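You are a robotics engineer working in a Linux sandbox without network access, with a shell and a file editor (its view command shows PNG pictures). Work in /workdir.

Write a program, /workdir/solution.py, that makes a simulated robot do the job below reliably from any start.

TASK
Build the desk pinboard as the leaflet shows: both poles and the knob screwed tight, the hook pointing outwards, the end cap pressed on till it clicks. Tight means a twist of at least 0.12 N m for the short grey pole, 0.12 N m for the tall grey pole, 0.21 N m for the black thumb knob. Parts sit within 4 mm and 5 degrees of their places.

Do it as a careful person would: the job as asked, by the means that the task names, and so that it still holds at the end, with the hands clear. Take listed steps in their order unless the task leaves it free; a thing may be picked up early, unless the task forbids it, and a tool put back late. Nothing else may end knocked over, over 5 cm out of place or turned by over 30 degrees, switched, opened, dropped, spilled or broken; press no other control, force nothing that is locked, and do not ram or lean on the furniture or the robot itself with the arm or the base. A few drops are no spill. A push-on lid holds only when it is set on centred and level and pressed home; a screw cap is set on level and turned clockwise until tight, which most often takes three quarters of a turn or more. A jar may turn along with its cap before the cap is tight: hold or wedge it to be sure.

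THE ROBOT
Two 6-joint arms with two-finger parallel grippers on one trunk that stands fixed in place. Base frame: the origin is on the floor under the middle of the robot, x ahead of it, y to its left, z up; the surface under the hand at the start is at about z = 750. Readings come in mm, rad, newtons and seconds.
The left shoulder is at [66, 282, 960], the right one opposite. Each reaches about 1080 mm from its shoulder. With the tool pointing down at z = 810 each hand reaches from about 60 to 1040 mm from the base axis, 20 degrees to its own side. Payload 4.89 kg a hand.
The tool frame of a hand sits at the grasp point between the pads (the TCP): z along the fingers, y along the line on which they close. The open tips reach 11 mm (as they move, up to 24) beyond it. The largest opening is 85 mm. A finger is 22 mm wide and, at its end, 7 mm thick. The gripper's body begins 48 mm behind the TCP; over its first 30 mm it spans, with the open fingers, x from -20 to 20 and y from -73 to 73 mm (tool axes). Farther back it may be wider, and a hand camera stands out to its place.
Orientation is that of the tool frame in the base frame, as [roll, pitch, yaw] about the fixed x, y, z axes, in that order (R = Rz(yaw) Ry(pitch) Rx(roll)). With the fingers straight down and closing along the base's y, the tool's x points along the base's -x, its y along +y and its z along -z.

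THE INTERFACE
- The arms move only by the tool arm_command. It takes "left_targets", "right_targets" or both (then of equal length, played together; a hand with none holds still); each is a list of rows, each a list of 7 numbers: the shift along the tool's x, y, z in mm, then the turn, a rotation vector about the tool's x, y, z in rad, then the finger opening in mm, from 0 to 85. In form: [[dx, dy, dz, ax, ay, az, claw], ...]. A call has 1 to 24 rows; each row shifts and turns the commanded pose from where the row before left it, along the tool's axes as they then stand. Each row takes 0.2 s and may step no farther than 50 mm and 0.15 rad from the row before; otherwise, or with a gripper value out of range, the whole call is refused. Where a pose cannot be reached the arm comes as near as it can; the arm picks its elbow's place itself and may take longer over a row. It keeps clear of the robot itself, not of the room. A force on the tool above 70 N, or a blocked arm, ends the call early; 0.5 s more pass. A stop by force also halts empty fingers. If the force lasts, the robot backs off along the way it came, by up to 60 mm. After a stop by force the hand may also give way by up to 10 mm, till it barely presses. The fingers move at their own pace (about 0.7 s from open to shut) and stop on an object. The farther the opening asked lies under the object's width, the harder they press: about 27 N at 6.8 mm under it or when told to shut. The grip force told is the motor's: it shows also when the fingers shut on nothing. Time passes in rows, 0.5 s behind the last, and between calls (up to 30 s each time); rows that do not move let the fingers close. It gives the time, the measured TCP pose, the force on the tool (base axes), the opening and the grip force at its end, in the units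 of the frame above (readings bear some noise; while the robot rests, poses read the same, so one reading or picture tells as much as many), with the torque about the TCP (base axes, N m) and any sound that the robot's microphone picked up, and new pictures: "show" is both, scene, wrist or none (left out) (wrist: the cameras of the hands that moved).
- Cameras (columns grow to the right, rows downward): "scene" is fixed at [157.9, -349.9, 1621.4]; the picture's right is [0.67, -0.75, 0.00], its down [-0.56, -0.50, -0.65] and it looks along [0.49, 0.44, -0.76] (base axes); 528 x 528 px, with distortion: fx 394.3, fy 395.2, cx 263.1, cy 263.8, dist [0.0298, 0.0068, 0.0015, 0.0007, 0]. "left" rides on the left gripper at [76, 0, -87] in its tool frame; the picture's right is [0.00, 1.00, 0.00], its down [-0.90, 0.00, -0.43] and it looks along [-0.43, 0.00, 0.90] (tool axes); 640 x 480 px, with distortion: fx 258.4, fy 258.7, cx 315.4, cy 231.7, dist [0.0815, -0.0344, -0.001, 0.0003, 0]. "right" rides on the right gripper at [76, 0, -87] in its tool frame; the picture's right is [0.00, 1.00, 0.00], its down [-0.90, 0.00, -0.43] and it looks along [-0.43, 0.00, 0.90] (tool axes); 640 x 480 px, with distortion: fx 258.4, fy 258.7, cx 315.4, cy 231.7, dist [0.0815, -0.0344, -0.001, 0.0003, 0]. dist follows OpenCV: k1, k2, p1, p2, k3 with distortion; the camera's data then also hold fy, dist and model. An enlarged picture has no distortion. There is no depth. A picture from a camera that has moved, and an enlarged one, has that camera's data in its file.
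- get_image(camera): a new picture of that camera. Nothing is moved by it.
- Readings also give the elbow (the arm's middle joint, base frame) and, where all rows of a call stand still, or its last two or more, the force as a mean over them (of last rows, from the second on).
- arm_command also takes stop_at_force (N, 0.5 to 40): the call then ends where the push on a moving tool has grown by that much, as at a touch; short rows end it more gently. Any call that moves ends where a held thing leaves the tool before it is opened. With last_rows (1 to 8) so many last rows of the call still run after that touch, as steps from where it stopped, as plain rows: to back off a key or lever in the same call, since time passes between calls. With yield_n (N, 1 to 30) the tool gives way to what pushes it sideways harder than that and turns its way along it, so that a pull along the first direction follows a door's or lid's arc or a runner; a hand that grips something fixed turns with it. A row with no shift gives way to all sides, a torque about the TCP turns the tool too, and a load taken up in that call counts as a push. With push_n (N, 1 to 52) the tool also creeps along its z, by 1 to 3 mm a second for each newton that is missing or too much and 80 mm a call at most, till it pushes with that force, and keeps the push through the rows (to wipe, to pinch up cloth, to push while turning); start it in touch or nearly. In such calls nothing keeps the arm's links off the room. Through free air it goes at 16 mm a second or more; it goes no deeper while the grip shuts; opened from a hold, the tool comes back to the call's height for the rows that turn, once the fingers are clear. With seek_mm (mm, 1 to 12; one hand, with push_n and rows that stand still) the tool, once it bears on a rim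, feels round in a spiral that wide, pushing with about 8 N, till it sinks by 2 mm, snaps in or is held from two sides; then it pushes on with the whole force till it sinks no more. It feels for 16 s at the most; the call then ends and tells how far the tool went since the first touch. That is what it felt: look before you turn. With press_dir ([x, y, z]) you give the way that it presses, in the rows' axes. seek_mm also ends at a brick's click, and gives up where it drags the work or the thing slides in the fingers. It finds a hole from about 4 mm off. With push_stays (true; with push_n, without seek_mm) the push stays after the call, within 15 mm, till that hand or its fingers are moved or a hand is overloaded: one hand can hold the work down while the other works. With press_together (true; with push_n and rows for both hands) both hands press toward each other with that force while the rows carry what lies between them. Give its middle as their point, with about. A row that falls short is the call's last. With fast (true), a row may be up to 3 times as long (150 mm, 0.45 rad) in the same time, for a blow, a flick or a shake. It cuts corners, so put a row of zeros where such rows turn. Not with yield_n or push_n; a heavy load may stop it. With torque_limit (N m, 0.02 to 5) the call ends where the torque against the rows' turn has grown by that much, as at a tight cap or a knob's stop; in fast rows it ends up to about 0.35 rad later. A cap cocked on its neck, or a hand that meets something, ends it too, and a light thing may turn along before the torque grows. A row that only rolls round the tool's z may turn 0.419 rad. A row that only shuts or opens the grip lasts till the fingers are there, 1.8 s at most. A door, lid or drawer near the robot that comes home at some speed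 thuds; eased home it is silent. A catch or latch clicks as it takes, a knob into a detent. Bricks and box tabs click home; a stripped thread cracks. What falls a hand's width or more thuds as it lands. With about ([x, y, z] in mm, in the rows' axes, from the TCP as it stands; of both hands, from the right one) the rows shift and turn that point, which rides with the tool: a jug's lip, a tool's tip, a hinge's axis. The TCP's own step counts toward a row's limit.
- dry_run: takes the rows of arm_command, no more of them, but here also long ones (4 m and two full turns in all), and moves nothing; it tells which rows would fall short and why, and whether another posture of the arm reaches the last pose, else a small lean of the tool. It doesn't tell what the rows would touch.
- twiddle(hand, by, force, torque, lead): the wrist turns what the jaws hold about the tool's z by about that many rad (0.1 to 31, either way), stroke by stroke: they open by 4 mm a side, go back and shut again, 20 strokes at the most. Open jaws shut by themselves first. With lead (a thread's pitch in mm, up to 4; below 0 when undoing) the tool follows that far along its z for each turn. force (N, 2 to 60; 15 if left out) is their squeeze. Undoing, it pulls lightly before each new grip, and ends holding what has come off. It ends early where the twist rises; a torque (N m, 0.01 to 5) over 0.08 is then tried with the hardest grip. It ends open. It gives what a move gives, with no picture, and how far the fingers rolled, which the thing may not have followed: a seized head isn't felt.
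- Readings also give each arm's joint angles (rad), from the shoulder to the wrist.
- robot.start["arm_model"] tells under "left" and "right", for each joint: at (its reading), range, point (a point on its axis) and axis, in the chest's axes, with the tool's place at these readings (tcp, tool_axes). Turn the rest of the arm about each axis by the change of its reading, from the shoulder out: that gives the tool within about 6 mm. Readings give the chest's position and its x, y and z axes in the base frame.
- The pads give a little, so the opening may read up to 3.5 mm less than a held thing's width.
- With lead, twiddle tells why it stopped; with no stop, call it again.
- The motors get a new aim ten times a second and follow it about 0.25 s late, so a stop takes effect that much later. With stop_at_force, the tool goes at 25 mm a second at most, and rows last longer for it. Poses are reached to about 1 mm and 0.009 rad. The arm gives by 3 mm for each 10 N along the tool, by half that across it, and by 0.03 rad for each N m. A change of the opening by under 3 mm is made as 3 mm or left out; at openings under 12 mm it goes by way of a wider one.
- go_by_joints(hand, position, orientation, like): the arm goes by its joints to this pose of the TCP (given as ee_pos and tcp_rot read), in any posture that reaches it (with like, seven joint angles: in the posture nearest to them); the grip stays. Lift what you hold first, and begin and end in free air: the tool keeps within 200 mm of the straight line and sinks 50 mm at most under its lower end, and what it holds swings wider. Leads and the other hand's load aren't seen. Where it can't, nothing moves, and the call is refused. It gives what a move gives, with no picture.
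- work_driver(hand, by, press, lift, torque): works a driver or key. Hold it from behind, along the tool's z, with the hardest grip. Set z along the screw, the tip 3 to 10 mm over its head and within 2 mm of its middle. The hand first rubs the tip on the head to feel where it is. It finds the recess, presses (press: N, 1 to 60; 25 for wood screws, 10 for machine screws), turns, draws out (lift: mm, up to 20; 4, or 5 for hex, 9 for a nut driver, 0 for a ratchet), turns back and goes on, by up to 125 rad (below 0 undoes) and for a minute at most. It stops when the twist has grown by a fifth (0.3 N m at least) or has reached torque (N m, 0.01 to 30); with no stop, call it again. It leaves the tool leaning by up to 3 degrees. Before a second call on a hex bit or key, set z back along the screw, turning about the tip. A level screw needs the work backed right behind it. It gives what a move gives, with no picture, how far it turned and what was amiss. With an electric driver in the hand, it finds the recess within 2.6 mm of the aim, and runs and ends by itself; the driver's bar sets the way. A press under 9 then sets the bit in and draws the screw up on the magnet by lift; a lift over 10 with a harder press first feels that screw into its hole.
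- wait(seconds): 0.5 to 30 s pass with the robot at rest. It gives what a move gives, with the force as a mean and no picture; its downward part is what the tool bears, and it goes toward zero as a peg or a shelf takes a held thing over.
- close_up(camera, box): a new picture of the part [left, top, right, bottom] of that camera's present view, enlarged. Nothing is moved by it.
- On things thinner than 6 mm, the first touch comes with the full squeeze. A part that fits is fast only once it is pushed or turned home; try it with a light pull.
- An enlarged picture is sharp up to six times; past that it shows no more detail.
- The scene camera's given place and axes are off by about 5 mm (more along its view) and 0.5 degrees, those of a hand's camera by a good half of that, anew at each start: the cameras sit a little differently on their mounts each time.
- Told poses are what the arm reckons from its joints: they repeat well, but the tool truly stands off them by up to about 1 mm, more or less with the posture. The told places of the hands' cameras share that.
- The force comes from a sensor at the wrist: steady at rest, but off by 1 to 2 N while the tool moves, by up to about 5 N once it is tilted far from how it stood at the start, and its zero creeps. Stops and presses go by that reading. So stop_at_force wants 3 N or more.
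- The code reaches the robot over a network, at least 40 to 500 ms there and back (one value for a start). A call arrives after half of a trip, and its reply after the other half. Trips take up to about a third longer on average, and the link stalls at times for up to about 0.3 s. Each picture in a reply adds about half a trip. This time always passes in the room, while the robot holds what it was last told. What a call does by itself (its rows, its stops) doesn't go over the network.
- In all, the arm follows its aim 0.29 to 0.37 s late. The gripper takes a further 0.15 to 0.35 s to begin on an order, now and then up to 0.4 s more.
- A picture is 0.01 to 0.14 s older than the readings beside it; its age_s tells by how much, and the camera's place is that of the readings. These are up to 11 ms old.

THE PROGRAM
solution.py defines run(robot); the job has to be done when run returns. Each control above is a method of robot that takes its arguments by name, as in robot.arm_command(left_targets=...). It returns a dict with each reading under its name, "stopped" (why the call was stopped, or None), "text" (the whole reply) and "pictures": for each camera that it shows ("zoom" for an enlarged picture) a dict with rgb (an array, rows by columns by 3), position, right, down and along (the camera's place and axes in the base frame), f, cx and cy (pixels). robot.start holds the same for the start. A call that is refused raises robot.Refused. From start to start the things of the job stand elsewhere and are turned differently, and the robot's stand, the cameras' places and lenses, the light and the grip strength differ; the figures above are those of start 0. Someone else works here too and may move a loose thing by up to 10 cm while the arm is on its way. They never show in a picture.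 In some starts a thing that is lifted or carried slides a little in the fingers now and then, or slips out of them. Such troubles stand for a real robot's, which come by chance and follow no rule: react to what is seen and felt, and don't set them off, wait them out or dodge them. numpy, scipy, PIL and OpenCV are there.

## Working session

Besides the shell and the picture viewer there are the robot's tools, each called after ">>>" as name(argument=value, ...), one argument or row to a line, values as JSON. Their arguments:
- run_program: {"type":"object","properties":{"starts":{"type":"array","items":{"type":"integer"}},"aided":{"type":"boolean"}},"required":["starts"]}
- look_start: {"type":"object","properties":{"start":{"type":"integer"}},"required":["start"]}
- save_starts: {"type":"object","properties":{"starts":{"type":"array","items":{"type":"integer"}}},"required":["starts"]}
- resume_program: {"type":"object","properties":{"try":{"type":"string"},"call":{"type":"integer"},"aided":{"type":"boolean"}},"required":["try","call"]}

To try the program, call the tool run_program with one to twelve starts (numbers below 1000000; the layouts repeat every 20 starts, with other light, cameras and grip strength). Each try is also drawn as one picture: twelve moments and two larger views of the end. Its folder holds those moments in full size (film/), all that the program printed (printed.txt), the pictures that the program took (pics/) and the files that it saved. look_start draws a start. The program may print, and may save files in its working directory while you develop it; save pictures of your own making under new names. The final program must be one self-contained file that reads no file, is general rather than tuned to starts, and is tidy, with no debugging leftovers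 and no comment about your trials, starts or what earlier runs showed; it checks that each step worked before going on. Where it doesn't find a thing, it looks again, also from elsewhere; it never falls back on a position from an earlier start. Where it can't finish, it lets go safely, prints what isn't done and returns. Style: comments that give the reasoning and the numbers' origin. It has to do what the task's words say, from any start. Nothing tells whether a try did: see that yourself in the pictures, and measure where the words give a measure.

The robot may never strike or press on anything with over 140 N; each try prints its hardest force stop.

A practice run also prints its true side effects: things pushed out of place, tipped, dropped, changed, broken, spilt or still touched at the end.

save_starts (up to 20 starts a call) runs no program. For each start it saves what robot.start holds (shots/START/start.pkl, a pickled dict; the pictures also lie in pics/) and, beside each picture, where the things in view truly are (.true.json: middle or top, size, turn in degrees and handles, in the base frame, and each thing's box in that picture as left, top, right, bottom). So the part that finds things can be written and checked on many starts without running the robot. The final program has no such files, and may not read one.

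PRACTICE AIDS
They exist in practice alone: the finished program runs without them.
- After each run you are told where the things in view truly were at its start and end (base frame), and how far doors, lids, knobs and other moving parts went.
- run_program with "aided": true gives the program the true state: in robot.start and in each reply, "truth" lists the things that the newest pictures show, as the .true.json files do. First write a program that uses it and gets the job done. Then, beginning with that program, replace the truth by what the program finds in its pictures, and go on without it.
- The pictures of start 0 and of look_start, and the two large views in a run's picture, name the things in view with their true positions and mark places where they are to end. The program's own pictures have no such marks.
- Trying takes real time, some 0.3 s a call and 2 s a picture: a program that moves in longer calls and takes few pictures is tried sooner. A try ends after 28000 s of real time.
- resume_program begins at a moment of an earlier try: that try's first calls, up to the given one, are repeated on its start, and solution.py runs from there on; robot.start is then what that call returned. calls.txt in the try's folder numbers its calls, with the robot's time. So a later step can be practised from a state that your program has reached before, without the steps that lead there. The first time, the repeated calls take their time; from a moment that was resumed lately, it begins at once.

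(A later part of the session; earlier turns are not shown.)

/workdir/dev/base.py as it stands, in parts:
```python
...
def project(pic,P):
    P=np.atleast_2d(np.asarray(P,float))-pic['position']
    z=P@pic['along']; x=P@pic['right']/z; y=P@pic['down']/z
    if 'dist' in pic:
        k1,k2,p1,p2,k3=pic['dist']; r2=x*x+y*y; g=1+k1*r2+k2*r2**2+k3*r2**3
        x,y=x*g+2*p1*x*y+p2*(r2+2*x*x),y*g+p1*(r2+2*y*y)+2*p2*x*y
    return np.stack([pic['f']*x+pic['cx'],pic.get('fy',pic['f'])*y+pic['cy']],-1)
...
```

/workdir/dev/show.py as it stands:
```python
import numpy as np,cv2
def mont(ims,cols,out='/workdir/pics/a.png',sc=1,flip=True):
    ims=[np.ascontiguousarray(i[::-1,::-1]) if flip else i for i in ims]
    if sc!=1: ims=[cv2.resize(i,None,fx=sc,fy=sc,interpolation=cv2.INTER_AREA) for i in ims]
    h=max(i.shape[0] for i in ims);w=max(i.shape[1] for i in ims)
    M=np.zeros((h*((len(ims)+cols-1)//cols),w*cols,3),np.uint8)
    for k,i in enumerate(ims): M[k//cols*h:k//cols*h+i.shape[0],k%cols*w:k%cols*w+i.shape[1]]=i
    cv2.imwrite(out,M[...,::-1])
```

View /workdir/pics/a.png

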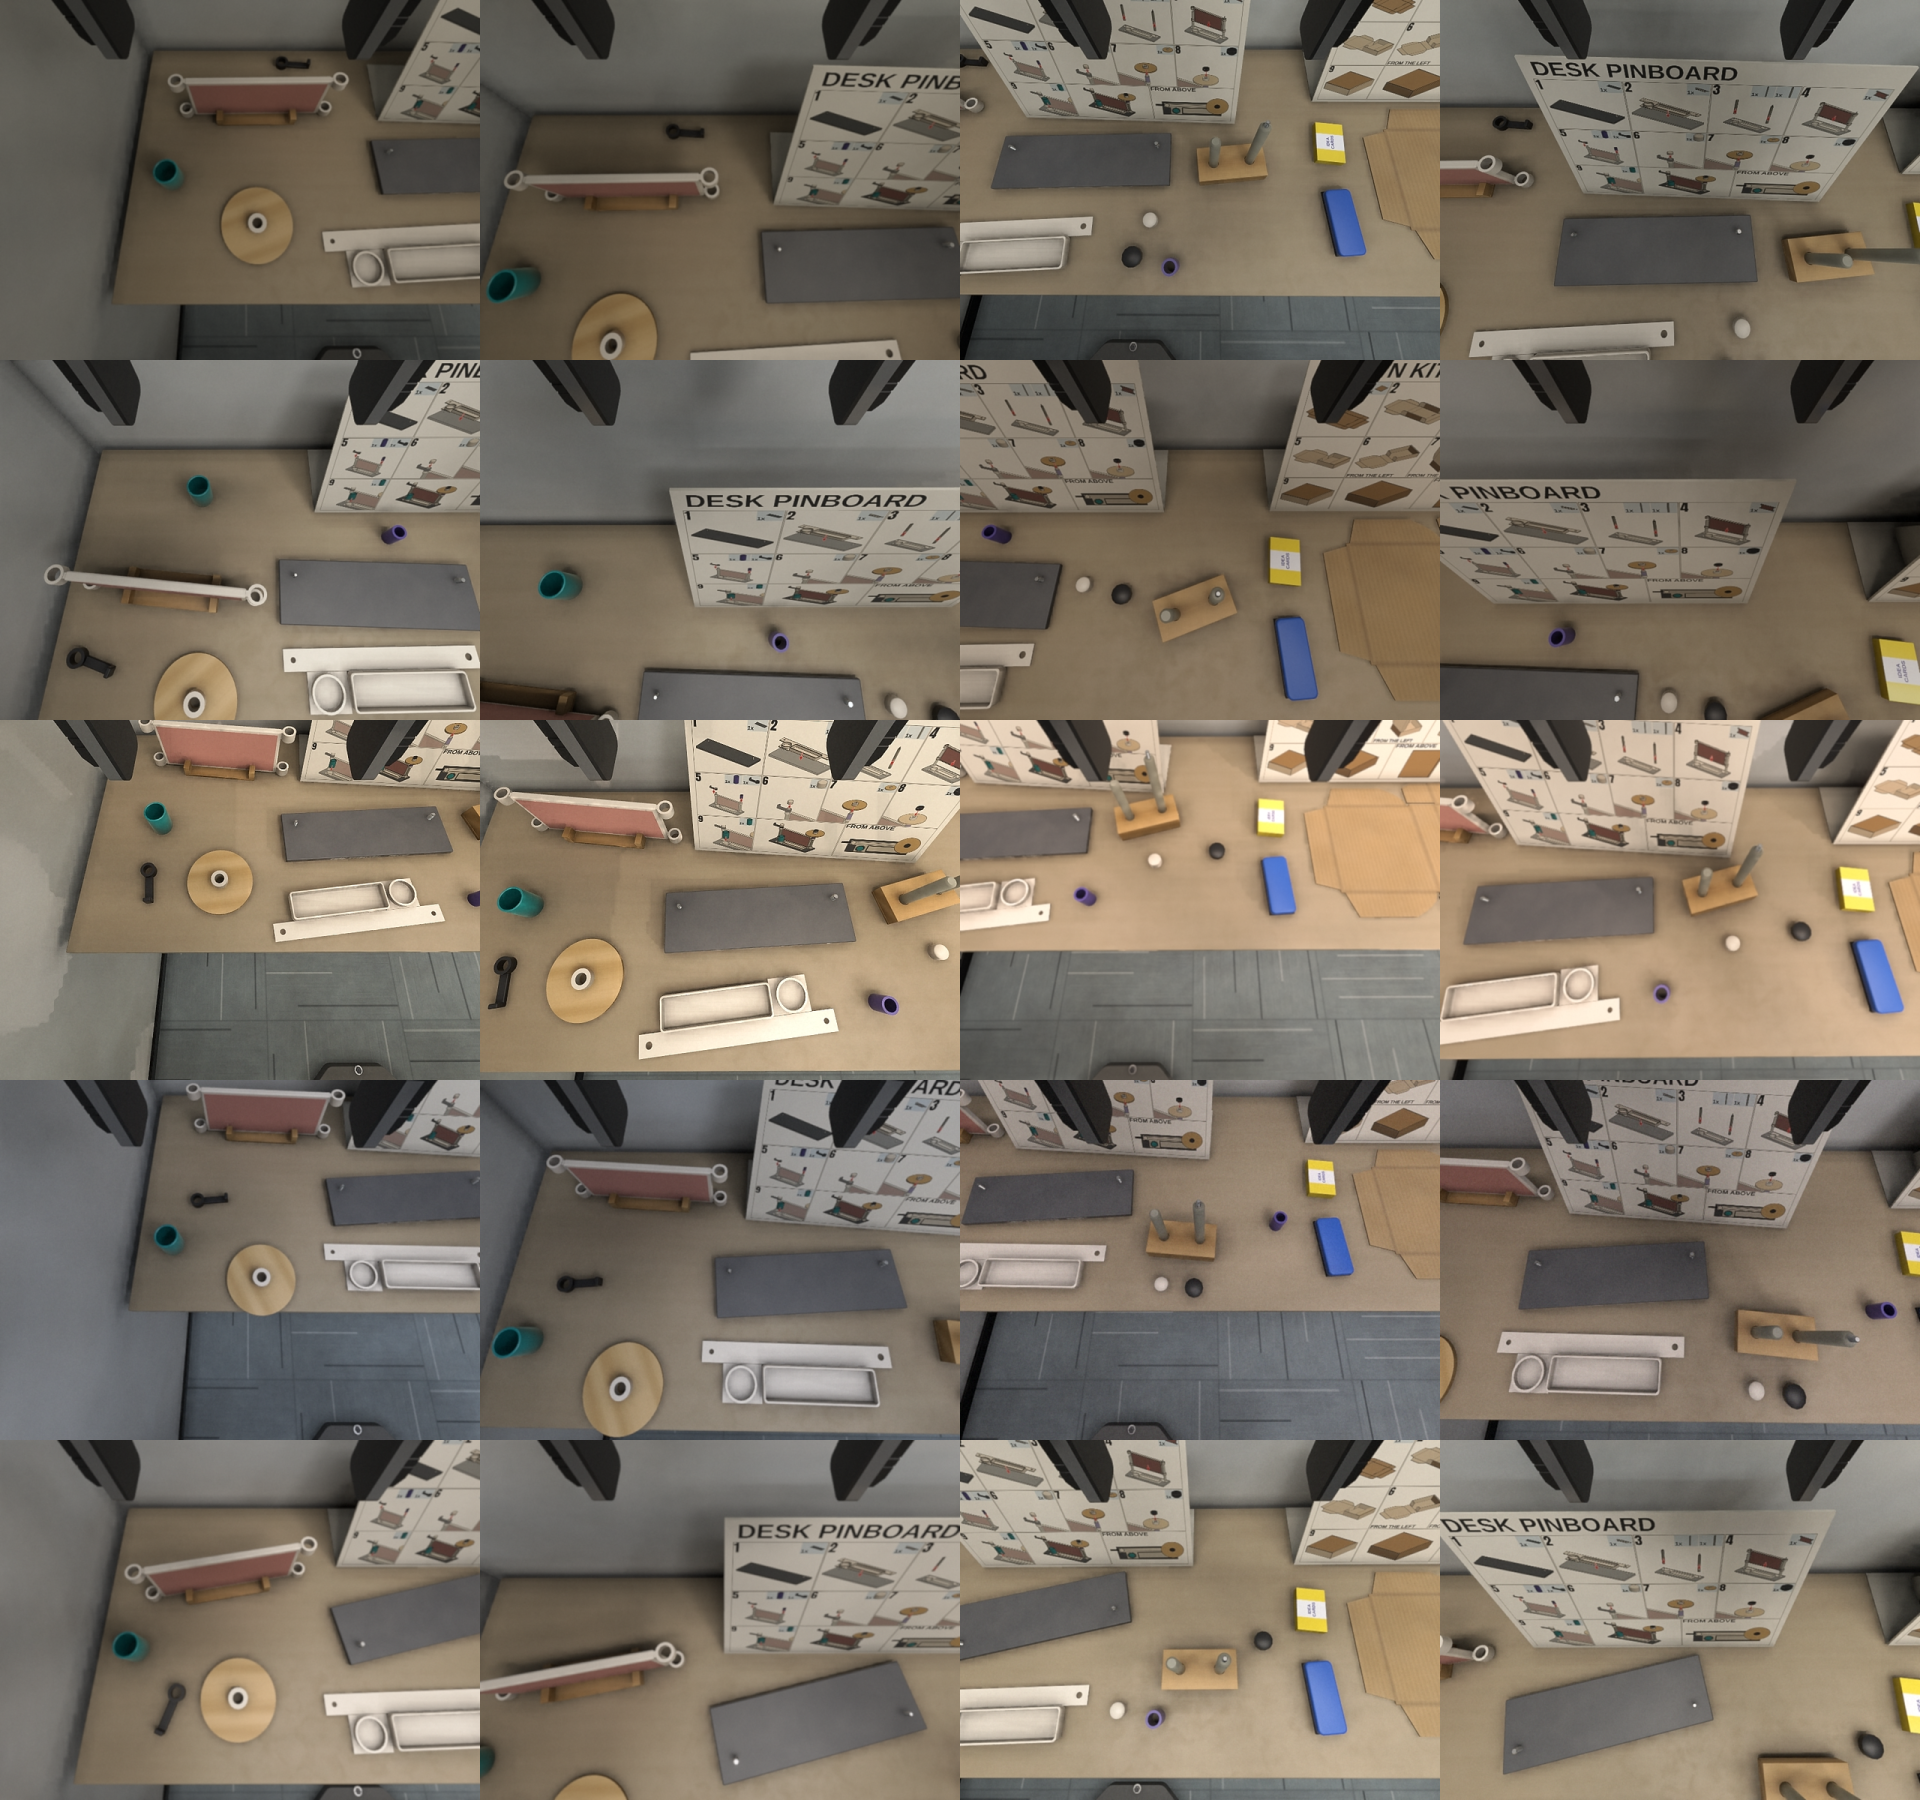

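```bash
cd /workdir/dev; cat > rect.py <<'E'
import numpy as np,cv2
from base import project
def rect(p,z,x0,x1,y0,y1,s=1,grid=0):
    xs=np.arange(x1,x0,-1/s);ys=np.arange(y1,y0,-1/s)
    X,Y=np.meshgrid(xs,ys,indexing='ij')
    uv=project(p,np.c_[X.ravel(),Y.ravel(),np.full(X.size,z)]).reshape(*X.shape,2).astype(np.float32)
    im=cv2.remap(p['rgb'],uv[...,0],uv[...,1],cv2.INTER_LINEAR)
    if grid:
        for x in np.arange(np.ceil(x0/grid)*grid,x1,grid):
            r=int((x1-x)*s); im[r,::4]=255; cv2.putText(im,str(int(x)),(0,r),0,.35,(255,255,0))
        for y in np.arange(np.ceil(y0/grid)*grid,y1,grid):
            c=int((y1-y)*s); im[::4,min(c,im.shape[1]-1)]=255; cv2.putText(im,str(int(y)),(c,10),0,.35,(255,255,0))
    return im
E
python3 -c "
import pickle;from show import *;from rect import *
ims=[]
for s in (0,4,7):
    D=pickle.load(open(f'../runs/005_start{s}/data.pkl','rb'))
    p=D['survey'][0][1]
    ims+=[rect(p,750,350,1100,300,800,.7,50),rect(p,0,200,950,400,900,.7,50)]
mont(ims,6,flip=False)
"
```

```text
Traceback (most recent call last):
  File "<string>", line 7, in <module>
    ims+=[rect(p,750,350,1100,300,800,.7,50),rect(p,0,200,950,400,900,.7,50)]
          ~~~~^^^^^^^^^^^^^^^^^^^^^^^^^^^^^^
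  File "/workdir/dev/rect.py", line 10, in rect
    r=int((x1-x)*s); im[r,::4]=255; cv2.putText(im,str(int(x)),(0,r),0,.35,(255,255,0))
                     ~~^^^^^^^
IndexError: index 525 is out of bounds for axis 0 with size 525
```

View /workdir/pics/a.png

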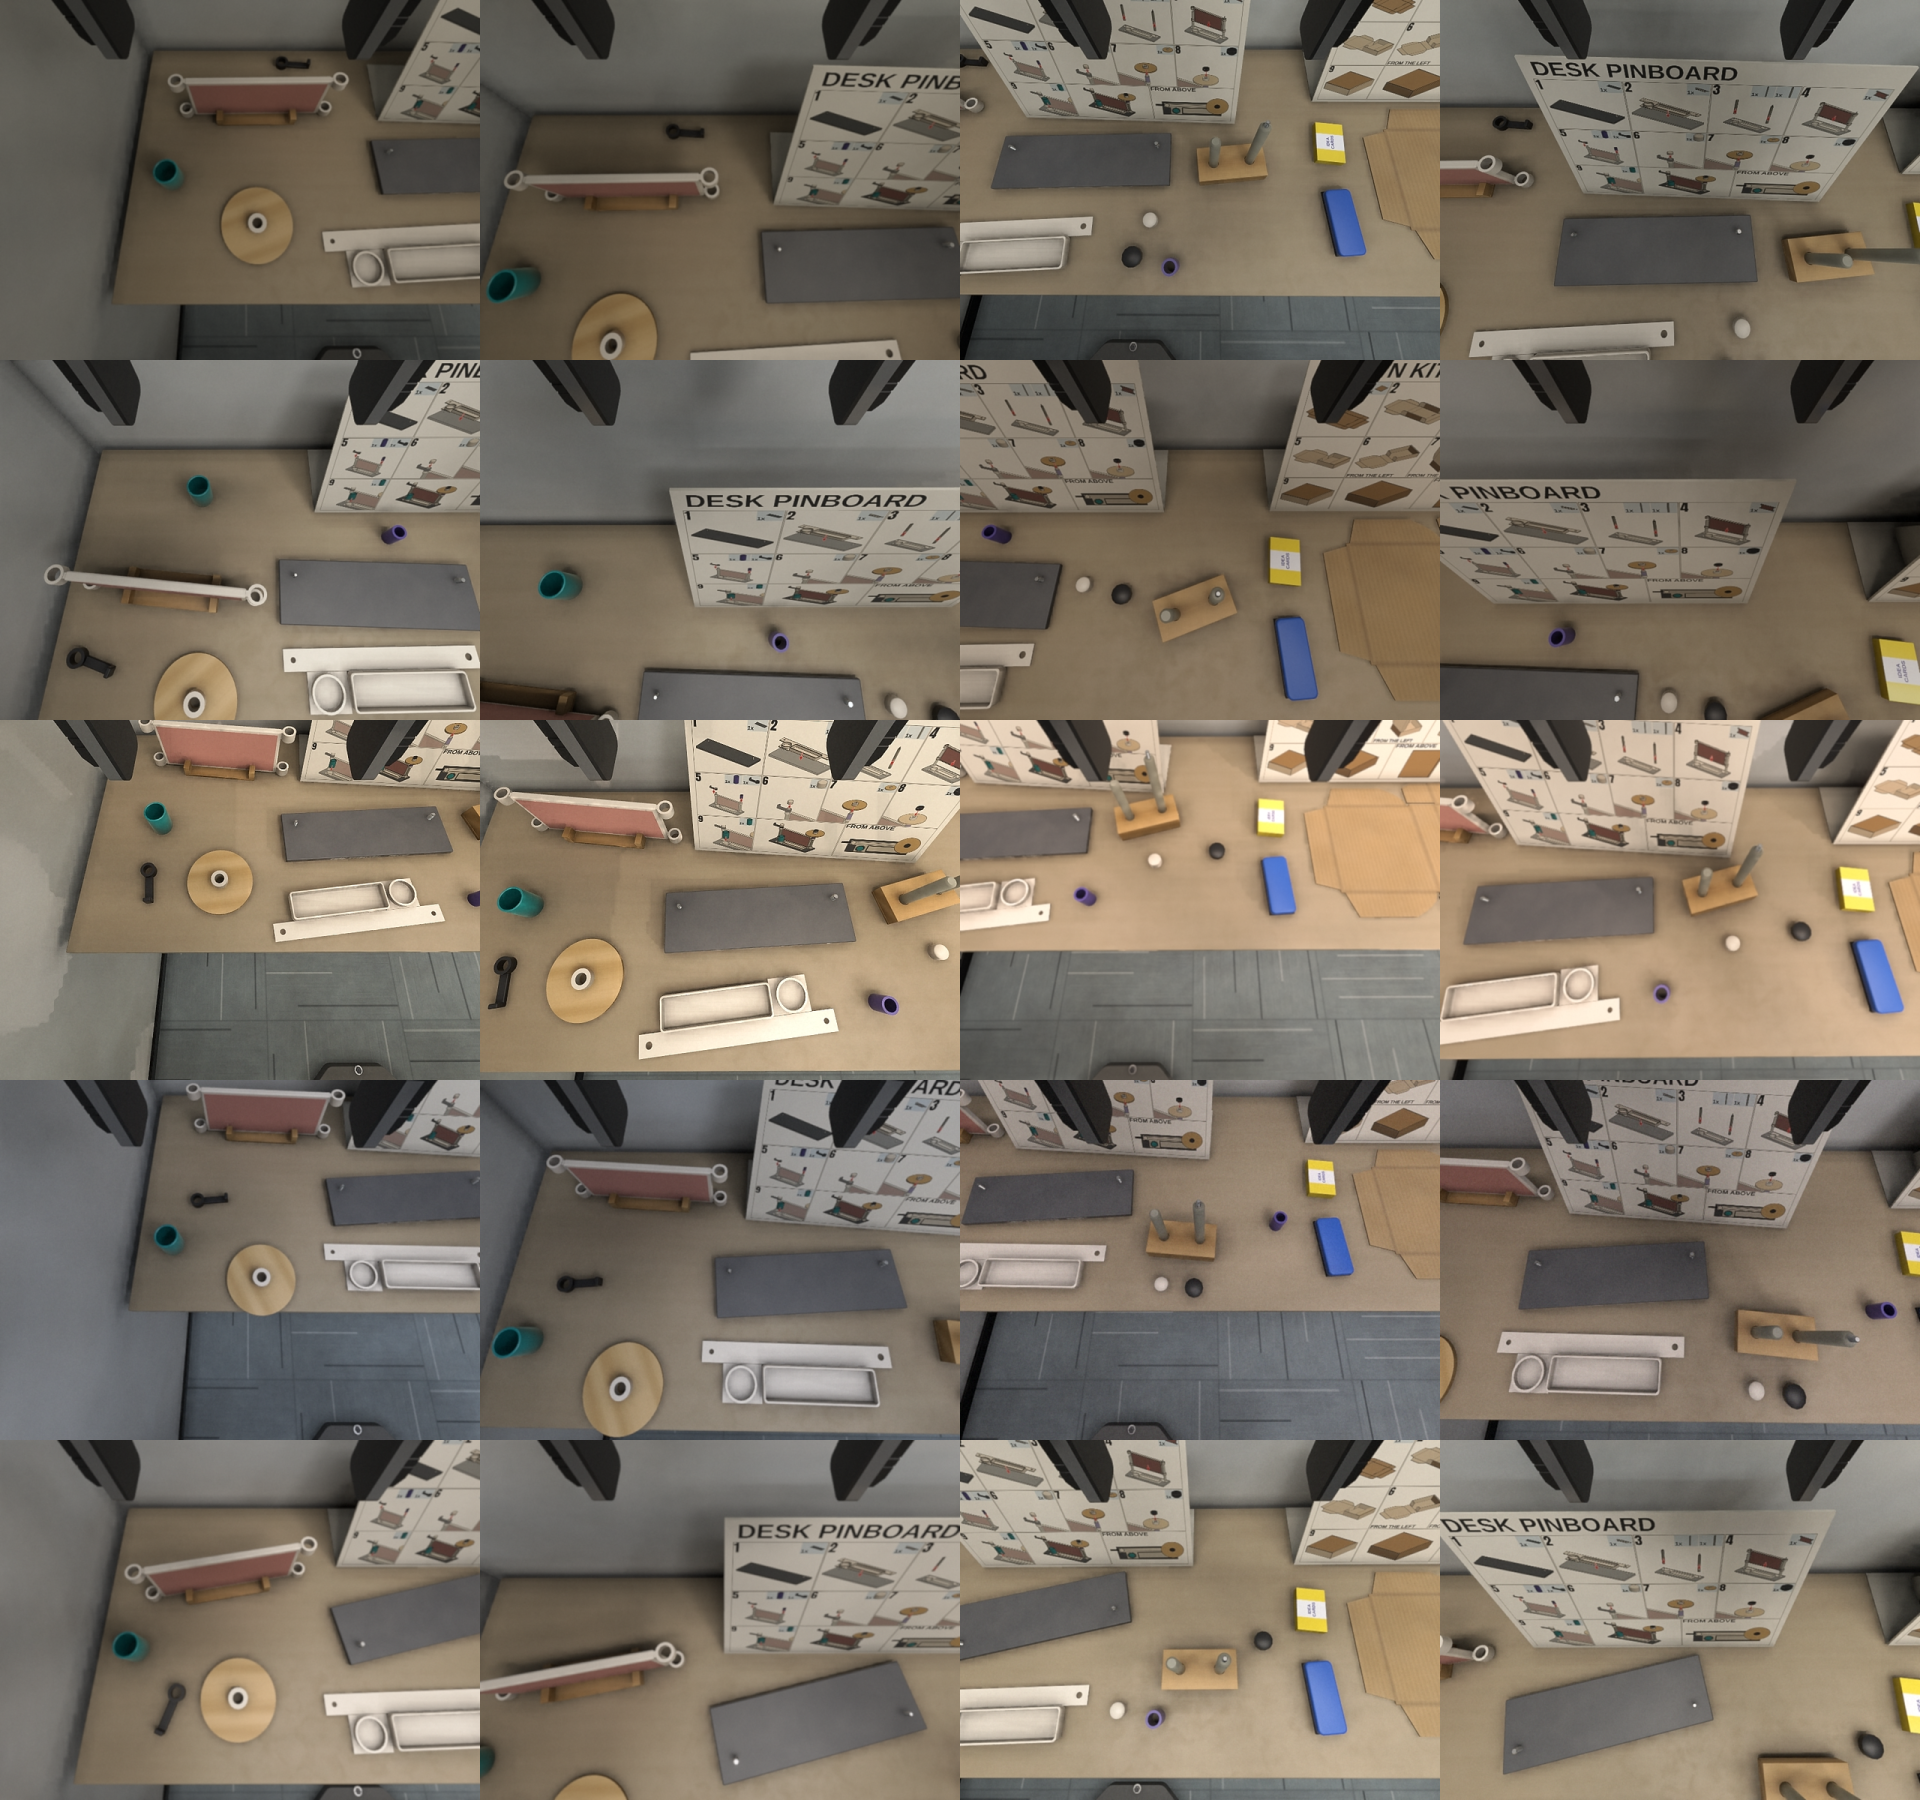

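```bash
cd /workdir/dev; rm ../pics/a.png; sed -i 's/im\[r,::4\]=255/im[min(r,im.shape[0]-1),::4]=255/' rect.py; python3 -c "
import pickle;from show import *;from rect import *
ims=[]
for s in (0,4):
    D=pickle.load(open(f'../runs/005_start{s}/data.pkl','rb'))
    p=D['survey'][0][1]
    ims+=[rect(p,750,350,1100,400,800,.7,50),rect(p,0,200,950,500,900,.7,50)]
mont(ims,6,flip=False)
"
```

```text
(no output)
```

View /workdir/pics/a.png

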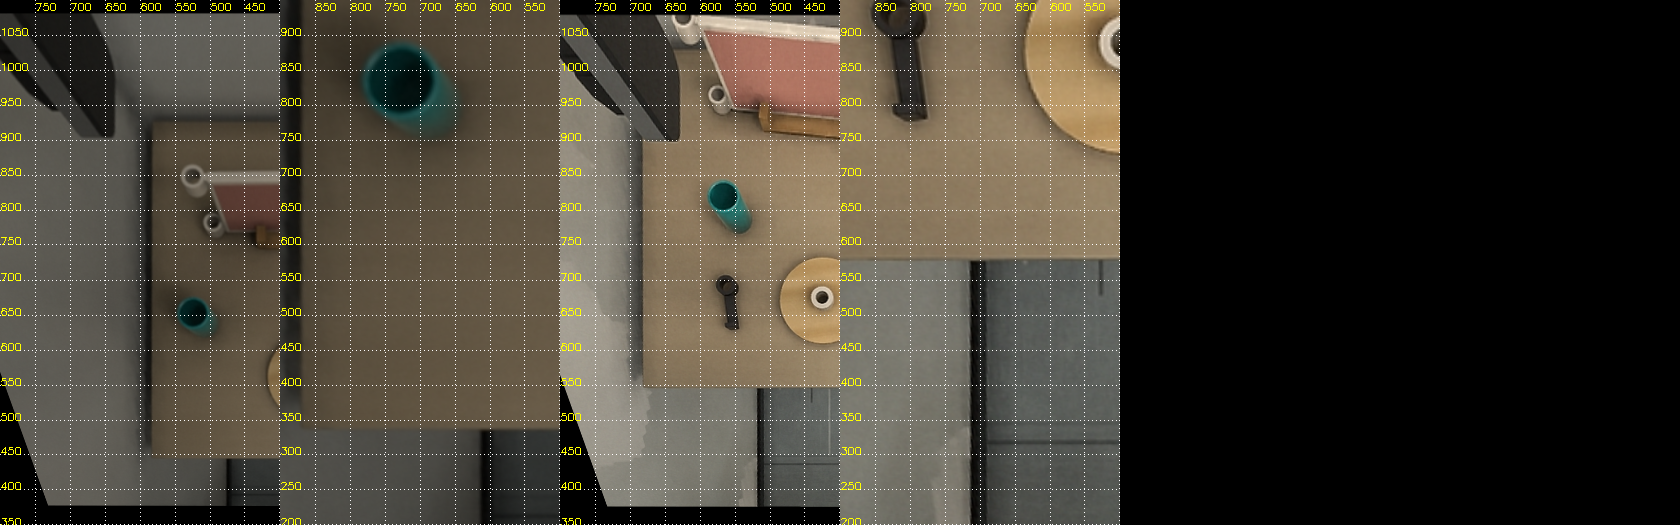

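```bash
cd /workdir
mkdir -p src; cat > src/10_geometry.py <<'E'
import math
from collections import namedtuple

import cv2
import numpy as np
from scipy.spatial.transform import Rotation

# ======================================================================================
# Frames. Lengths are in mm, angles in rad; a pose is a 4 x 4 matrix.
# ======================================================================================

UP = np.array([0.0, 0.0, 1.0])
DOWN = np.diag([-1.0, 1.0, -1.0])   # tool: fingers down, camera on the robot's side
TABLE = 750.0                       # height of the desk top, from the task


def turn(x=0.0, y=0.0, z=0.0):
    """The rotation matrix of the rotation vector (x, y, z)."""
    return cv2.Rodrigues(np.array([x, y, z], float))[0]


def frame(place=(0, 0, 0), axes=None):
    pose = np.eye(4)
    pose[:3, 3] = place
    if axes is not None:
        pose[:3, :3] = axes
    return pose


def inverse(pose):
    return frame(-pose[:3, :3].T @ pose[:3, 3], pose[:3, :3].T)


def apply(pose, points):
    return np.asarray(points, float) @ pose[:3, :3].T + pose[:3, 3]


def shifted(pose, by):
    return frame(by) @ pose


def twist(step):
    """The pose that shifts by step[:3] and turns by step[3:]."""
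    return frame(step[:3], turn(*step[3:]))


def rotvec(axes):
    return Rotation.from_matrix(axes).as_rotvec()


def heading(pose):
    return math.atan2(pose[1, 0], pose[0, 0])


def unit(vector):
    return vector / np.linalg.norm(vector, axis=-1, keepdims=True)


def wrap(angle):
    return (angle + math.pi) % (2 * math.pi) - math.pi


# ======================================================================================
# Solids: every thing is a few boxes and upright tubes in a frame of its own.
# ======================================================================================

class Box:
    def __init__(self, xs, ys, zs, colour=None, edges=True):
        self.low, self.high = np.sort(np.array([xs, ys, zs], float), axis=1).T
        self.colour, self.edges = colour, edges

    def distance(self, points):
        """Signed distance of the points from the solid."""
        over = np.maximum(self.low - points, points - self.high)
        return np.linalg.norm(np.maximum(over, 0), axis=-1) + np.minimum(over.max(-1), 0)

    def blocks(self, points, rays):
        """Whether the solid lies on the way from each point to point + ray."""
        rays = np.where(np.abs(rays) < 1e-9, 1e-9, rays)
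        a, b = (self.low - points) / rays, (self.high - points) / rays
        return np.maximum(np.minimum(a, b).max(-1), 0) < np.minimum(np.maximum(a, b).min(-1), 1)

    def outline(self, eye, step):
        """Points on the edges that may show in a picture, each with the edge's direction."""
        for axis in range(3):
            i, j = (axis + 1) % 3, (axis + 2) % 3
            for a in (self.low[i], self.high[i]):
                for b in (self.low[j], self.high[j]):
                    start, end = self.low.copy(), self.high.copy()
                    start[i] = end[i] = a
                    start[j] = end[j] = b
                    yield line_points(start, end, step)


class Tube:
    def __init__(self, radius, zs, colour=None, bore=0.0, at=(0, 0), edges=True):
        self.radius, self.bore, self.at = radius, bore, np.array(at, float)
        self.low = np.array([*(self.at - radius), zs[0]])
        self.high = np.array([*(self.at + radius), zs[1]])
        self.colour, self.edges = colour, edges

    def distance(self, points):
        r = np.linalg.norm(points[..., :2] - self.at, axis=-1)
        across = np.maximum(r - self.radius, self.bore - r) if self.bore else r - self.radius
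        along = np.maximum(self.low[2] - points[..., 2], points[..., 2] - self.high[2])
        return (np.hypot(np.maximum(across, 0), np.maximum(along, 0))
                + np.minimum(np.maximum(across, along), 0))

    def blocks(self, points, rays):
        start, way = points[:, :2] - self.at, rays[:, :2]
        square = (way ** 2).sum(-1) + 1e-12
        nearest = -(start * way).sum(-1) / square
        miss = (start ** 2).sum(-1) - nearest ** 2 * square
        half, half_bore = (np.sqrt(np.maximum(r * r - miss, 0) / square)
                           for r in (self.radius, self.bore))
        rise = np.where(np.abs(rays[:, 2]) < 1e-9, 1e-9, rays[:, 2])
        a, b = (self.low[2] - points[:, 2]) / rise, (self.high[2] - points[:, 2]) / rise
        first = np.maximum(np.maximum(np.minimum(a, b), nearest - half), 0)
        last = np.minimum(np.minimum(np.maximum(a, b), nearest + half), 1)
        through_bore = (first >= nearest - half_bore) & (last <= nearest + half_bore)
        return (first < last) & ~through_bore

    def outline(self, eye, step):
        for radius in filter(None, (self.radius, self.bore)):
            count = max(12, int(2 * math.pi * radius / step))
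            angle = np.arange(count) * 2 * math.pi / count
            out = np.c_[np.cos(angle), np.sin(angle), np.zeros(count)]
            for z in (self.low[2], self.high[2]):
                yield out * radius + [*self.at, z], np.cross(UP, out)
        to_eye = eye[:2] - self.at
        if np.linalg.norm(to_eye) > 1.5 * self.radius:
            for side in (-1, 1):
                angle = (math.atan2(to_eye[1], to_eye[0])
                         + side * math.acos(self.radius / np.linalg.norm(to_eye)))
                x, y = self.at + self.radius * np.array([math.cos(angle), math.sin(angle)])
                yield line_points(np.array([x, y, self.low[2]]),
                                  np.array([x, y, self.high[2]]), step)


def line_points(start, end, step):
    """Points along a line, none within 2 mm of its ends, where corners are rounded."""
    length = np.linalg.norm(end - start)
    along = np.linspace(2, length - 2, int(max(length - 4, 0) / step))
    way = (end - start) / max(length, 1e-9)
    return start + along[:, None] * way, np.tile(way, (len(along), 1))


def hidden(points, eye, bodies):
    """Which points one of the bodies, each a (pose, solids) pair, hides from the eye."""
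    rays = eye - points
    points = points + 0.4 * unit(rays)   # off the surface that they lie on
    result = np.zeros(len(points), bool)
    for pose, solids in bodies:
        local, local_rays = apply(inverse(pose), points), rays @ pose[:3, :3]
        for solid in solids:
            result |= solid.blocks(local, local_rays)
    return result

E
cat > src/30_fit.py <<'E'

# ======================================================================================
# Pictures, and fitting a thing's edges to them
# ======================================================================================

class View:
    """An enlarged picture (these have no distortion) and the place of its camera."""

    def __init__(self, picture, mount, screens=()):
        self.rgb = np.asarray(picture["rgb"])
        self.f, self.centre = picture["f"], np.array([picture["cx"], picture["cy"]])
        axes = np.array([picture["right"], picture["down"], picture["along"]]).T
        self.told = frame(picture["position"], Rotation.from_matrix(axes).as_matrix())
        self.pose = self.told @ mount
        self.screens = list(screens)   # bodies that may be in the way, such as the fingers
        # The logarithm makes an edge as strong in the shade as in the light.
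        self.log = np.log(self.rgb.astype(np.float32) + 20)
        self._slopes = {}

    @property
    def eye(self):
        return self.pose[:3, 3]

    def project(self, points):
        local = (points - self.eye) @ self.pose[:3, :3]
        return self.f * local[..., :2] / np.maximum(local[..., 2:], 1.0) + self.centre

    def shows(self, points, margin=4):
        pixels = self.project(points)
        size = np.array(self.rgb.shape[1::-1])
        inside = ((pixels > margin) & (pixels < size - 1 - margin)).all(-1)
        return inside & ~hidden(points, self.eye, self.screens)

    def scale(self, point):
        """Pixels to the mm at this point."""
        return self.f / max((point - self.eye) @ self.pose[:3, 2], 20.0)

    def edge_strength(self, pixels, normals, blur):
        """The colour step across edges with these normals, at these pixels."""
        if blur not in self._slopes:
            smooth = cv2.GaussianBlur(self.log, (0, 0), blur)
            gain = 2.5 * math.hypot(blur, 1) / 8   # so that a clean step reads as its height
            self._slopes[blur] = [cv2.Sobel(smooth, -1, *axis, scale=gain)
                                  for axis in ((1, 0), (0, 1))]
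        dx, dy = (sample(slope, pixels) for slope in self._slopes[blur])
        nx, ny = normals[:, 0, None, None], normals[:, 1, None, None]
        across, along = dx * nx + dy * ny, dy * nx - dx * ny
        return np.maximum(np.sqrt((across ** 2).mean(-1)) - np.sqrt((along ** 2).mean(-1)), 0)


def sample(image, pixels):
    pixels = pixels.astype(np.float32)
    return cv2.remap(image, pixels[..., 0], pixels[..., 1], cv2.INTER_LINEAR,
                     borderMode=cv2.BORDER_REPLICATE)


class Edges:
    """The points on a thing's edges that one view should show, for a guess of its pose."""

    def __init__(self, view, solids, pose, spacing=5):
        self.view = view
        self.scale = view.scale(apply(pose, (solids[0].low + solids[0].high) / 2))
        eye = apply(inverse(pose), view.eye)
        pieces = [piece for solid in solids if solid.edges
                  for piece in solid.outline(eye, max(spacing / self.scale, 0.7))]
        local, ways = (np.vstack(column) for column in zip(*pieces))
        seen = ~hidden(local, eye, [(np.eye(4), solids)]) & view.shows(apply(pose, local))
        self.local = local[seen]
        self.pixels = view.project(apply(pose, self.local))
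        ways = view.project(apply(pose, self.local + 0.1 * ways[seen])) - self.pixels
        self.normals = unit(ways[:, ::-1] * [1, -1] + 1e-12)

    def __len__(self):
        return len(self.local)

    def slopes(self, pose_of, values):
        """How far each point moves across its edge, in pixels, for each of the values."""
        columns = []
        for step in 1e-4 * np.eye(len(values)):
            moved = self.view.project(apply(pose_of(values + step), self.local))
            columns.append(((moved - self.pixels) * self.normals).sum(-1) / 1e-4)
        return np.array(columns).T

    def profile(self, reach, blur):
        """Edge strength along each point's normal, and the offsets that it was read at."""
        offsets = np.arange(-math.ceil(reach) - 1, math.ceil(reach) + 1.1, 0.5)
        pixels = self.pixels[:, None] + offsets[:, None] * self.normals[:, None]
        return self.view.edge_strength(pixels, self.normals, blur), offsets

    def match(self, reach):
        """The offset to the likeliest edge within reach pixels, and a weight for it."""
        strength, offsets = self.profile(reach, 1.2)
        before, here, after = strength[:, :-2], strength[:, 1:-1], strength[:, 2:]
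        peaks = np.where((here >= before) & (here > after), clear_edge(here), 0)
        best = (peaks * np.exp(-(offsets[1:-1] / reach) ** 2)).argmax(1)
        a, b, c, weight = (m[np.arange(len(self)), best] for m in (before, here, after, peaks))
        return offsets[best + 1] + 0.25 * (c - a) / np.maximum(2 * b - a - c, 1e-6), weight


def clear_edge(strength):
    """0 for grain (steps of 1 or 2 %), toward 1 for a clear edge (from about 10 %)."""
    return strength ** 2 / (strength ** 2 + 0.05 ** 2)


Fit = namedtuple("Fit", "pose support count")


def fit(solids, guess, views, spread, about=None, search=True):
    """Move a thing from the guess till its edges lie on those in the views.

    spread: how far off the guess may be, in three shifts and three turns along the axes
    of the frame `about` (the room's axes at the thing's origin if left out). The result's
    support is the share of the `count` edge points in view that found an edge.
    """
    about = frame(guess[:3, 3]) if about is None else about
    spread = np.array(spread, float)
    free = np.eye(6)[spread > 0] * spread
    rest = inverse(about) @ guess

    def pose_of(values):
        return about @ twist(values @ free) @ rest

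    def edges_at(values, spacing=5):
        found = (Edges(view, solids, pose_of(values), spacing) for view in views)
        return [edges for edges in found if len(edges) > 3]

    values = np.zeros(len(free))
    if search:
        values = coarse_search(edges_at(values, 8), pose_of, len(free))
    for reach_mm, reach_px in ((1.5, 4), (1.0, 3), (0.6, 2.5), (0.4, 2), (0.4, 2)):
        normal, pull = np.eye(len(free)), -values
        for edges in edges_at(values):
            reach = max(reach_mm * edges.scale, reach_px)
            offset, weight = edges.match(reach)
            slopes = edges.slopes(pose_of, values)
            # Neighbouring points share their errors, so each counts as good to 3 pixels.
            weight = weight / (1 + (2 * offset / reach) ** 2) / 3 ** 2
            normal += slopes.T @ (slopes * weight[:, None])
            pull += slopes.T @ (offset * weight)
        values = values + np.linalg.solve(normal, pull)
    hits = []
    for edges in edges_at(values):
        tolerance = max(0.5 * edges.scale, 1.5)
        offset, weight = edges.match(tolerance)
        hits.extend(weight * (np.abs(offset) < tolerance))
    return Fit(pose_of(values), float(np.mean(hits)) if hits else 0.0, len(hits))


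def coarse_search(all_edges, pose_of, size):
    """Try many poses within the spread, so that no edge locks on to its neighbour."""
    values = np.zeros(size)
    tables = []
    for edges in all_edges:
        slopes = edges.slopes(pose_of, values)
        reach = min(np.abs(slopes).sum(1).max(), 150)
        blur = float(np.clip(round(0.5 * edges.scale), 1.2, 3))
        strength, offsets = edges.profile(reach, blur)
        tables.append((slopes, clear_edge(strength), offsets))
    if not tables:
        return values
    trials = np.random.default_rng(0).uniform(-1, 1, (2500, size))
    for _ in range(3):
        score = 0
        for slopes, clear, offsets in tables:
            index = np.rint((trials @ slopes.T - offsets[0]) * 2).astype(int)
            score = score + clear[np.arange(len(clear)), np.clip(index, 0, len(offsets) - 1)].sum(1)
        best = trials[np.argsort(-score * (1 - 0.03 * (trials ** 2).mean(1)))[:25]]
        scatter = np.random.default_rng(1).normal(0, 0.06, (40, 1, size))
        trials = np.vstack([best, (best + scatter).reshape(-1, size)])
    return best[0]


def calibrate(solids, pose, views, mount):
    """Find how a hand's camera truly sits, from views of one thing at several wrist turns.

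    Turning the wrist swings the camera round the tool's true axis, which shows where that
    axis lies in the camera's frame; the thing's known size gives the distance. Returns the
    mount's correction, the thing's pose and the remaining error in pixels.
    """
    # The mount is off by about 3 mm and 0.3 degrees; the arm's reckoning tilts the desk a bit.
    spread = np.array([3, 3, 3, 0.006, 0.006, 0.006, 10, 10, 0.01, 0.002, 0.002, 0.05])
    matches = []
    for view in views:
        own = fit(solids, pose, [view], (8, 8, 3, 0.004, 0.004, 0.03))
        edges = Edges(view, solids, own.pose)
        offset, weight = edges.match(2.5)
        matches.append((view, edges, edges.pixels + offset[:, None] * edges.normals, weight))

    def poses_of(values):
        step = values * spread
        return twist(step[:6]), frame(pose[:3, 3]) @ twist(step[6:]) @ frame(axes=pose[:3, :3])

    def errors(values):
        correction, thing = poses_of(values)
        result = []
        for view, edges, found, _ in matches:
            view.pose = view.told @ mount @ correction
            result.append(((view.project(apply(thing, edges.local)) - found) * edges.normals).sum(1))
        return np.concatenate(result)

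    values, weight = np.zeros(12), np.concatenate([match[3] for match in matches])
    for tolerance in (20, 5, 1, 1, 1):
        error = errors(values)
        slopes = np.array([errors(values + step) - error for step in 1e-4 * np.eye(12)]).T / 1e-4
        weighted = slopes.T * weight / (1 + (error / tolerance) ** 2) / 3 ** 2
        values -= np.linalg.solve(weighted @ slopes + np.eye(12), weighted @ error + values)
    error = np.abs(errors(values))
    correction, thing = poses_of(values)
    return mount @ correction, thing, float(np.median(error[weight > 0.5]))

E
cat > src/20_parts.py <<'E'

LEDGE = [Box((-150, 150), (-15, 15), (0, 4), "cream"),
         Tube(4, (3.99, 4), at=(-135, 0)), Tube(5, (3.99, 4), at=(135, 0)),
         Box((-116, -55), (-67, -15), (0, 4), "cream"),
         Tube(24, (4, 14), "cream", bore=21, at=(-89, -41)),
         Box((-57, 108), (-64, -16), (0, 20), "cream", edges=False)]
E
cat > dev/lib.py <<'E'
import glob,pickle,sys
for f in sorted(glob.glob('/workdir/src/*.py')): exec(compile(open(f).read(),f,'exec'))
from show import mont
np.set_printoptions(precision=2,suppress=True,linewidth=170)
def draw(view,solids,pose,im=None,col=(255,0,0),up=1):
    im=cv2.resize(view.rgb,None,fx=up,fy=up,interpolation=cv2.INTER_CUBIC) if im is None else im
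    e=Edges(view,solids,pose)
    for u,v in (e.pixels+.5)*up-.5: cv2.circle(im,(int(round(u*16)),int(round(v*16))),12,col,-1,cv2.LINE_AA,4)
    return im
def tpose(t,off=(0,0),z=750):
    R=turn(z=math.radians(t['yaw'])); return frame(np.array([*t['centre'][:2],z])+R@[*off,0],R)
E
cd dev; cat > t1.py <<'E'
from lib import *
import time
for s in range(10):
    D=pickle.load(open(f'../runs/005_start{s}/data.pkl','rb'))
    P=tpose(D['truth']['pen ledge'],(0,26))
    for h in('left','right'):
        V=[View(z,np.eye(4)) for z,_ in D['cal'][h]]
        t=time.time();m,Q,e=calibrate(LEDGE,P,V,np.eye(4))
        print(s,h,m[:3,3],1000*rotvec(m[:3,:3]),Q[:3,3]-P[:3,3],1000*rotvec(Q[:3,:3]@P[:3,:3].T),round(e,2),round(time.time()-t,1),np.array([fit(LEDGE,Q,[v],(2,2,0,0,0,.01)).pose[:2,3]-Q[:2,3] for v in V]).ravel())
mont([draw(v,LEDGE,Q) for v in V[:2]],2)
E
python3 t1.py
```

```text
0 left [-1.6   0.48  3.56] [-3.35 -3.58 -3.4 ] [ 0.78 -1.1   0.  ] [ 1.04  0.04 -1.84] 0.42 0.2 [-0.    0.1   0.02  0.03 -0.1   0.02 -0.01 -0.19]
0 right [ 0.7  -0.17 -8.15] [ 4.87  3.59 -6.38] [ 0.32  0.01 -0.  ] [ 0.02 -0.14 -1.41] 0.45 0.1 [ 0.15 -0.19 -0.03 -1.03 -0.13 -0.03  0.07  0.01]
1 left [0.72 1.57 3.35] [-2.38  0.72 -0.43] [-0.59  0.97  0.  ] [ 0.91 -0.04 -1.2 ] 0.34 0.1 [ 0.02 -0.02  0.02  0.1  -0.02  0.1   0.02 -0.15]
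1 right [ 3.88  1.28 -2.34] [-2.96 -1.27  1.79] [-1.27 -1.02 -0.  ] [ 1.07 -0.01 -4.03] 0.37 0.1 [-0.03  0.   -0.02 -0.22  0.08 -0.06 -0.03  0.25]
2 left [-0.61  1.01 -4.37] [-3.88 -0.87 -0.37] [ 0.73 -1.03 -0.  ] [ 0.47 -0.11 -1.38] 0.35 0.1 [ 0.08  0.07 -0.05 -0.   -0.01 -0.12  0.01 -0.  ]
2 right [ 2.06 -0.42  2.62] [-0.64 -0.11 -2.87] [ 0.06 -1.27  0.  ] [ 1.16 -0.29 -3.5 ] 0.42 0.1 [-0.04  0.07 -0.04  0.01 -0.03  0.05 -0.   -0.14]
3 left [ 0.71 -0.01  1.07] [-1.06  0.62  1.07] [ 0.73 -0.95  0.  ] [ 0.74 -0.01 -2.89] 0.33 0.1 [ 0.1  -0.25 -0.02  0.22 -0.07  0.01  0.02 -0.02]
3 right [ 1.84 -0.44 -0.71] [-0.54 -4.06  5.24] [ 0.18 -0.91 -0.  ] [ 1.13 -0.13 -1.73] 0.29 0.1 [ 0.08  0.29 -0.03 -0.04  0.03 -0.2  -0.06 -0.05]
4 left [-0.97 -0.45  2.93] [-1.72 -0.3   2.29] [-0.96 -0.34  0.  ] [-0.69  0.42  6.74] 0.4 0.1 [ 0.06 -0.02 -0.06  0.15 -0.01 -0.18  0.01  0.08]
4 right [ 1.24 -0.11 -5.39] [ 1.12  0.67 -0.61] [-0.54  1.49 -0.  ] [-0.54  0.06  9.9 ] 0.53 0.1 [-0.05 -0.01  0.02 -0.2   0.04 -0.01 -0.01  0.23]
5 left [-0.6  -0.77 -0.68] [ 1.78  2.   -0.68] [ 1.56 -0.97 -0.  ] [ 0.59 -0.04 -6.04] 0.35 0.1 [ 0.1  -0.22  0.01  0.21 -0.08  0.11  0.01 -0.11]
5 right [ 2.35  3.29 -0.24] [-1.03 -0.72  8.5 ] [-0.13 -1.31 -0.  ] [ 0.91 -0.08 -6.37] 0.35 0.1 [-0.11  0.08  0.05 -0.21  0.08  0.17 -0.04 -0.04]
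6 left [ 0.56 -1.21  0.25] [ 1.73  3.51 -5.82] [-0.53 -0.46  0.  ] [-0.67  0.3  10.61] 0.46 0.1 [ 0.04  0.12 -0.01 -0.01  0.01 -0.   -0.02 -0.07]
6 right [ 0.47  0.52 -4.6 ] [-2.77  3.61 -5.51] [-1.35  1.22 -0.  ] [-0.41  0.27 10.65] 0.5 0.1 [ 0.03 -0.02 -0.08  0.17 -0.02 -0.18  0.04  0.15]
7 left [ 1.88  1.39 -1.03] [-0.39  1.34 -9.83] [ 0.7  -0.32 -0.  ] [ 1.17 -0.06  3.9 ] 0.4 0.1 [ 0.06  0.11  0.04  0.06 -0.01  0.11 -0.08 -0.27]
7 right [ 2.91  0.46 -3.77] [-0.67 -4.02 -0.96] [ 1.21 -2.15 -0.  ] [ 1.28 -0.19 -0.36] 0.41 0.1 [ 0.01 -0.04 -0.03 -0.08 -0.08 -0.13 -0.    0.17]
8 left [0.64 0.51 4.35] [-0.38 -1.59 -0.75] [ 0.07 -1.12  0.  ] [ 0.93 -0.09 -3.49] 0.41 0.1 [ 0.01 -0.13  0.02  0.1  -0.11  0.05 -0.02 -0.04]
8 right [ 3.14  0.19 -6.07] [1.1  3.46 5.63] [-0.45 -0.31 -0.  ] [ 1.   -0.16 -5.38] 0.36 0.1 [ 0.06 -0.   -0.01 -0.    0.01 -0.03 -0.02  0.02]
9 left [-2.26  3.45 -0.18] [-3.17 -1.58 -3.03] [ 0.16 -0.21 -0.  ] [ 0.78  0.01 -4.04] 0.36 0.1 [-0.02  0.06  0.08  0.04 -0.    0.31 -0.01 -0.26]
9 right [ 1.6  -1.16  1.98] [ 2.91 -2.09  1.73] [ 0.2  -1.32  0.  ] [ 0.96 -0.22 -6.75] 0.38 0.1 [ 0.03 -0.   -0.01 -0.05  0.02 -0.03 -0.02  0.07]
```

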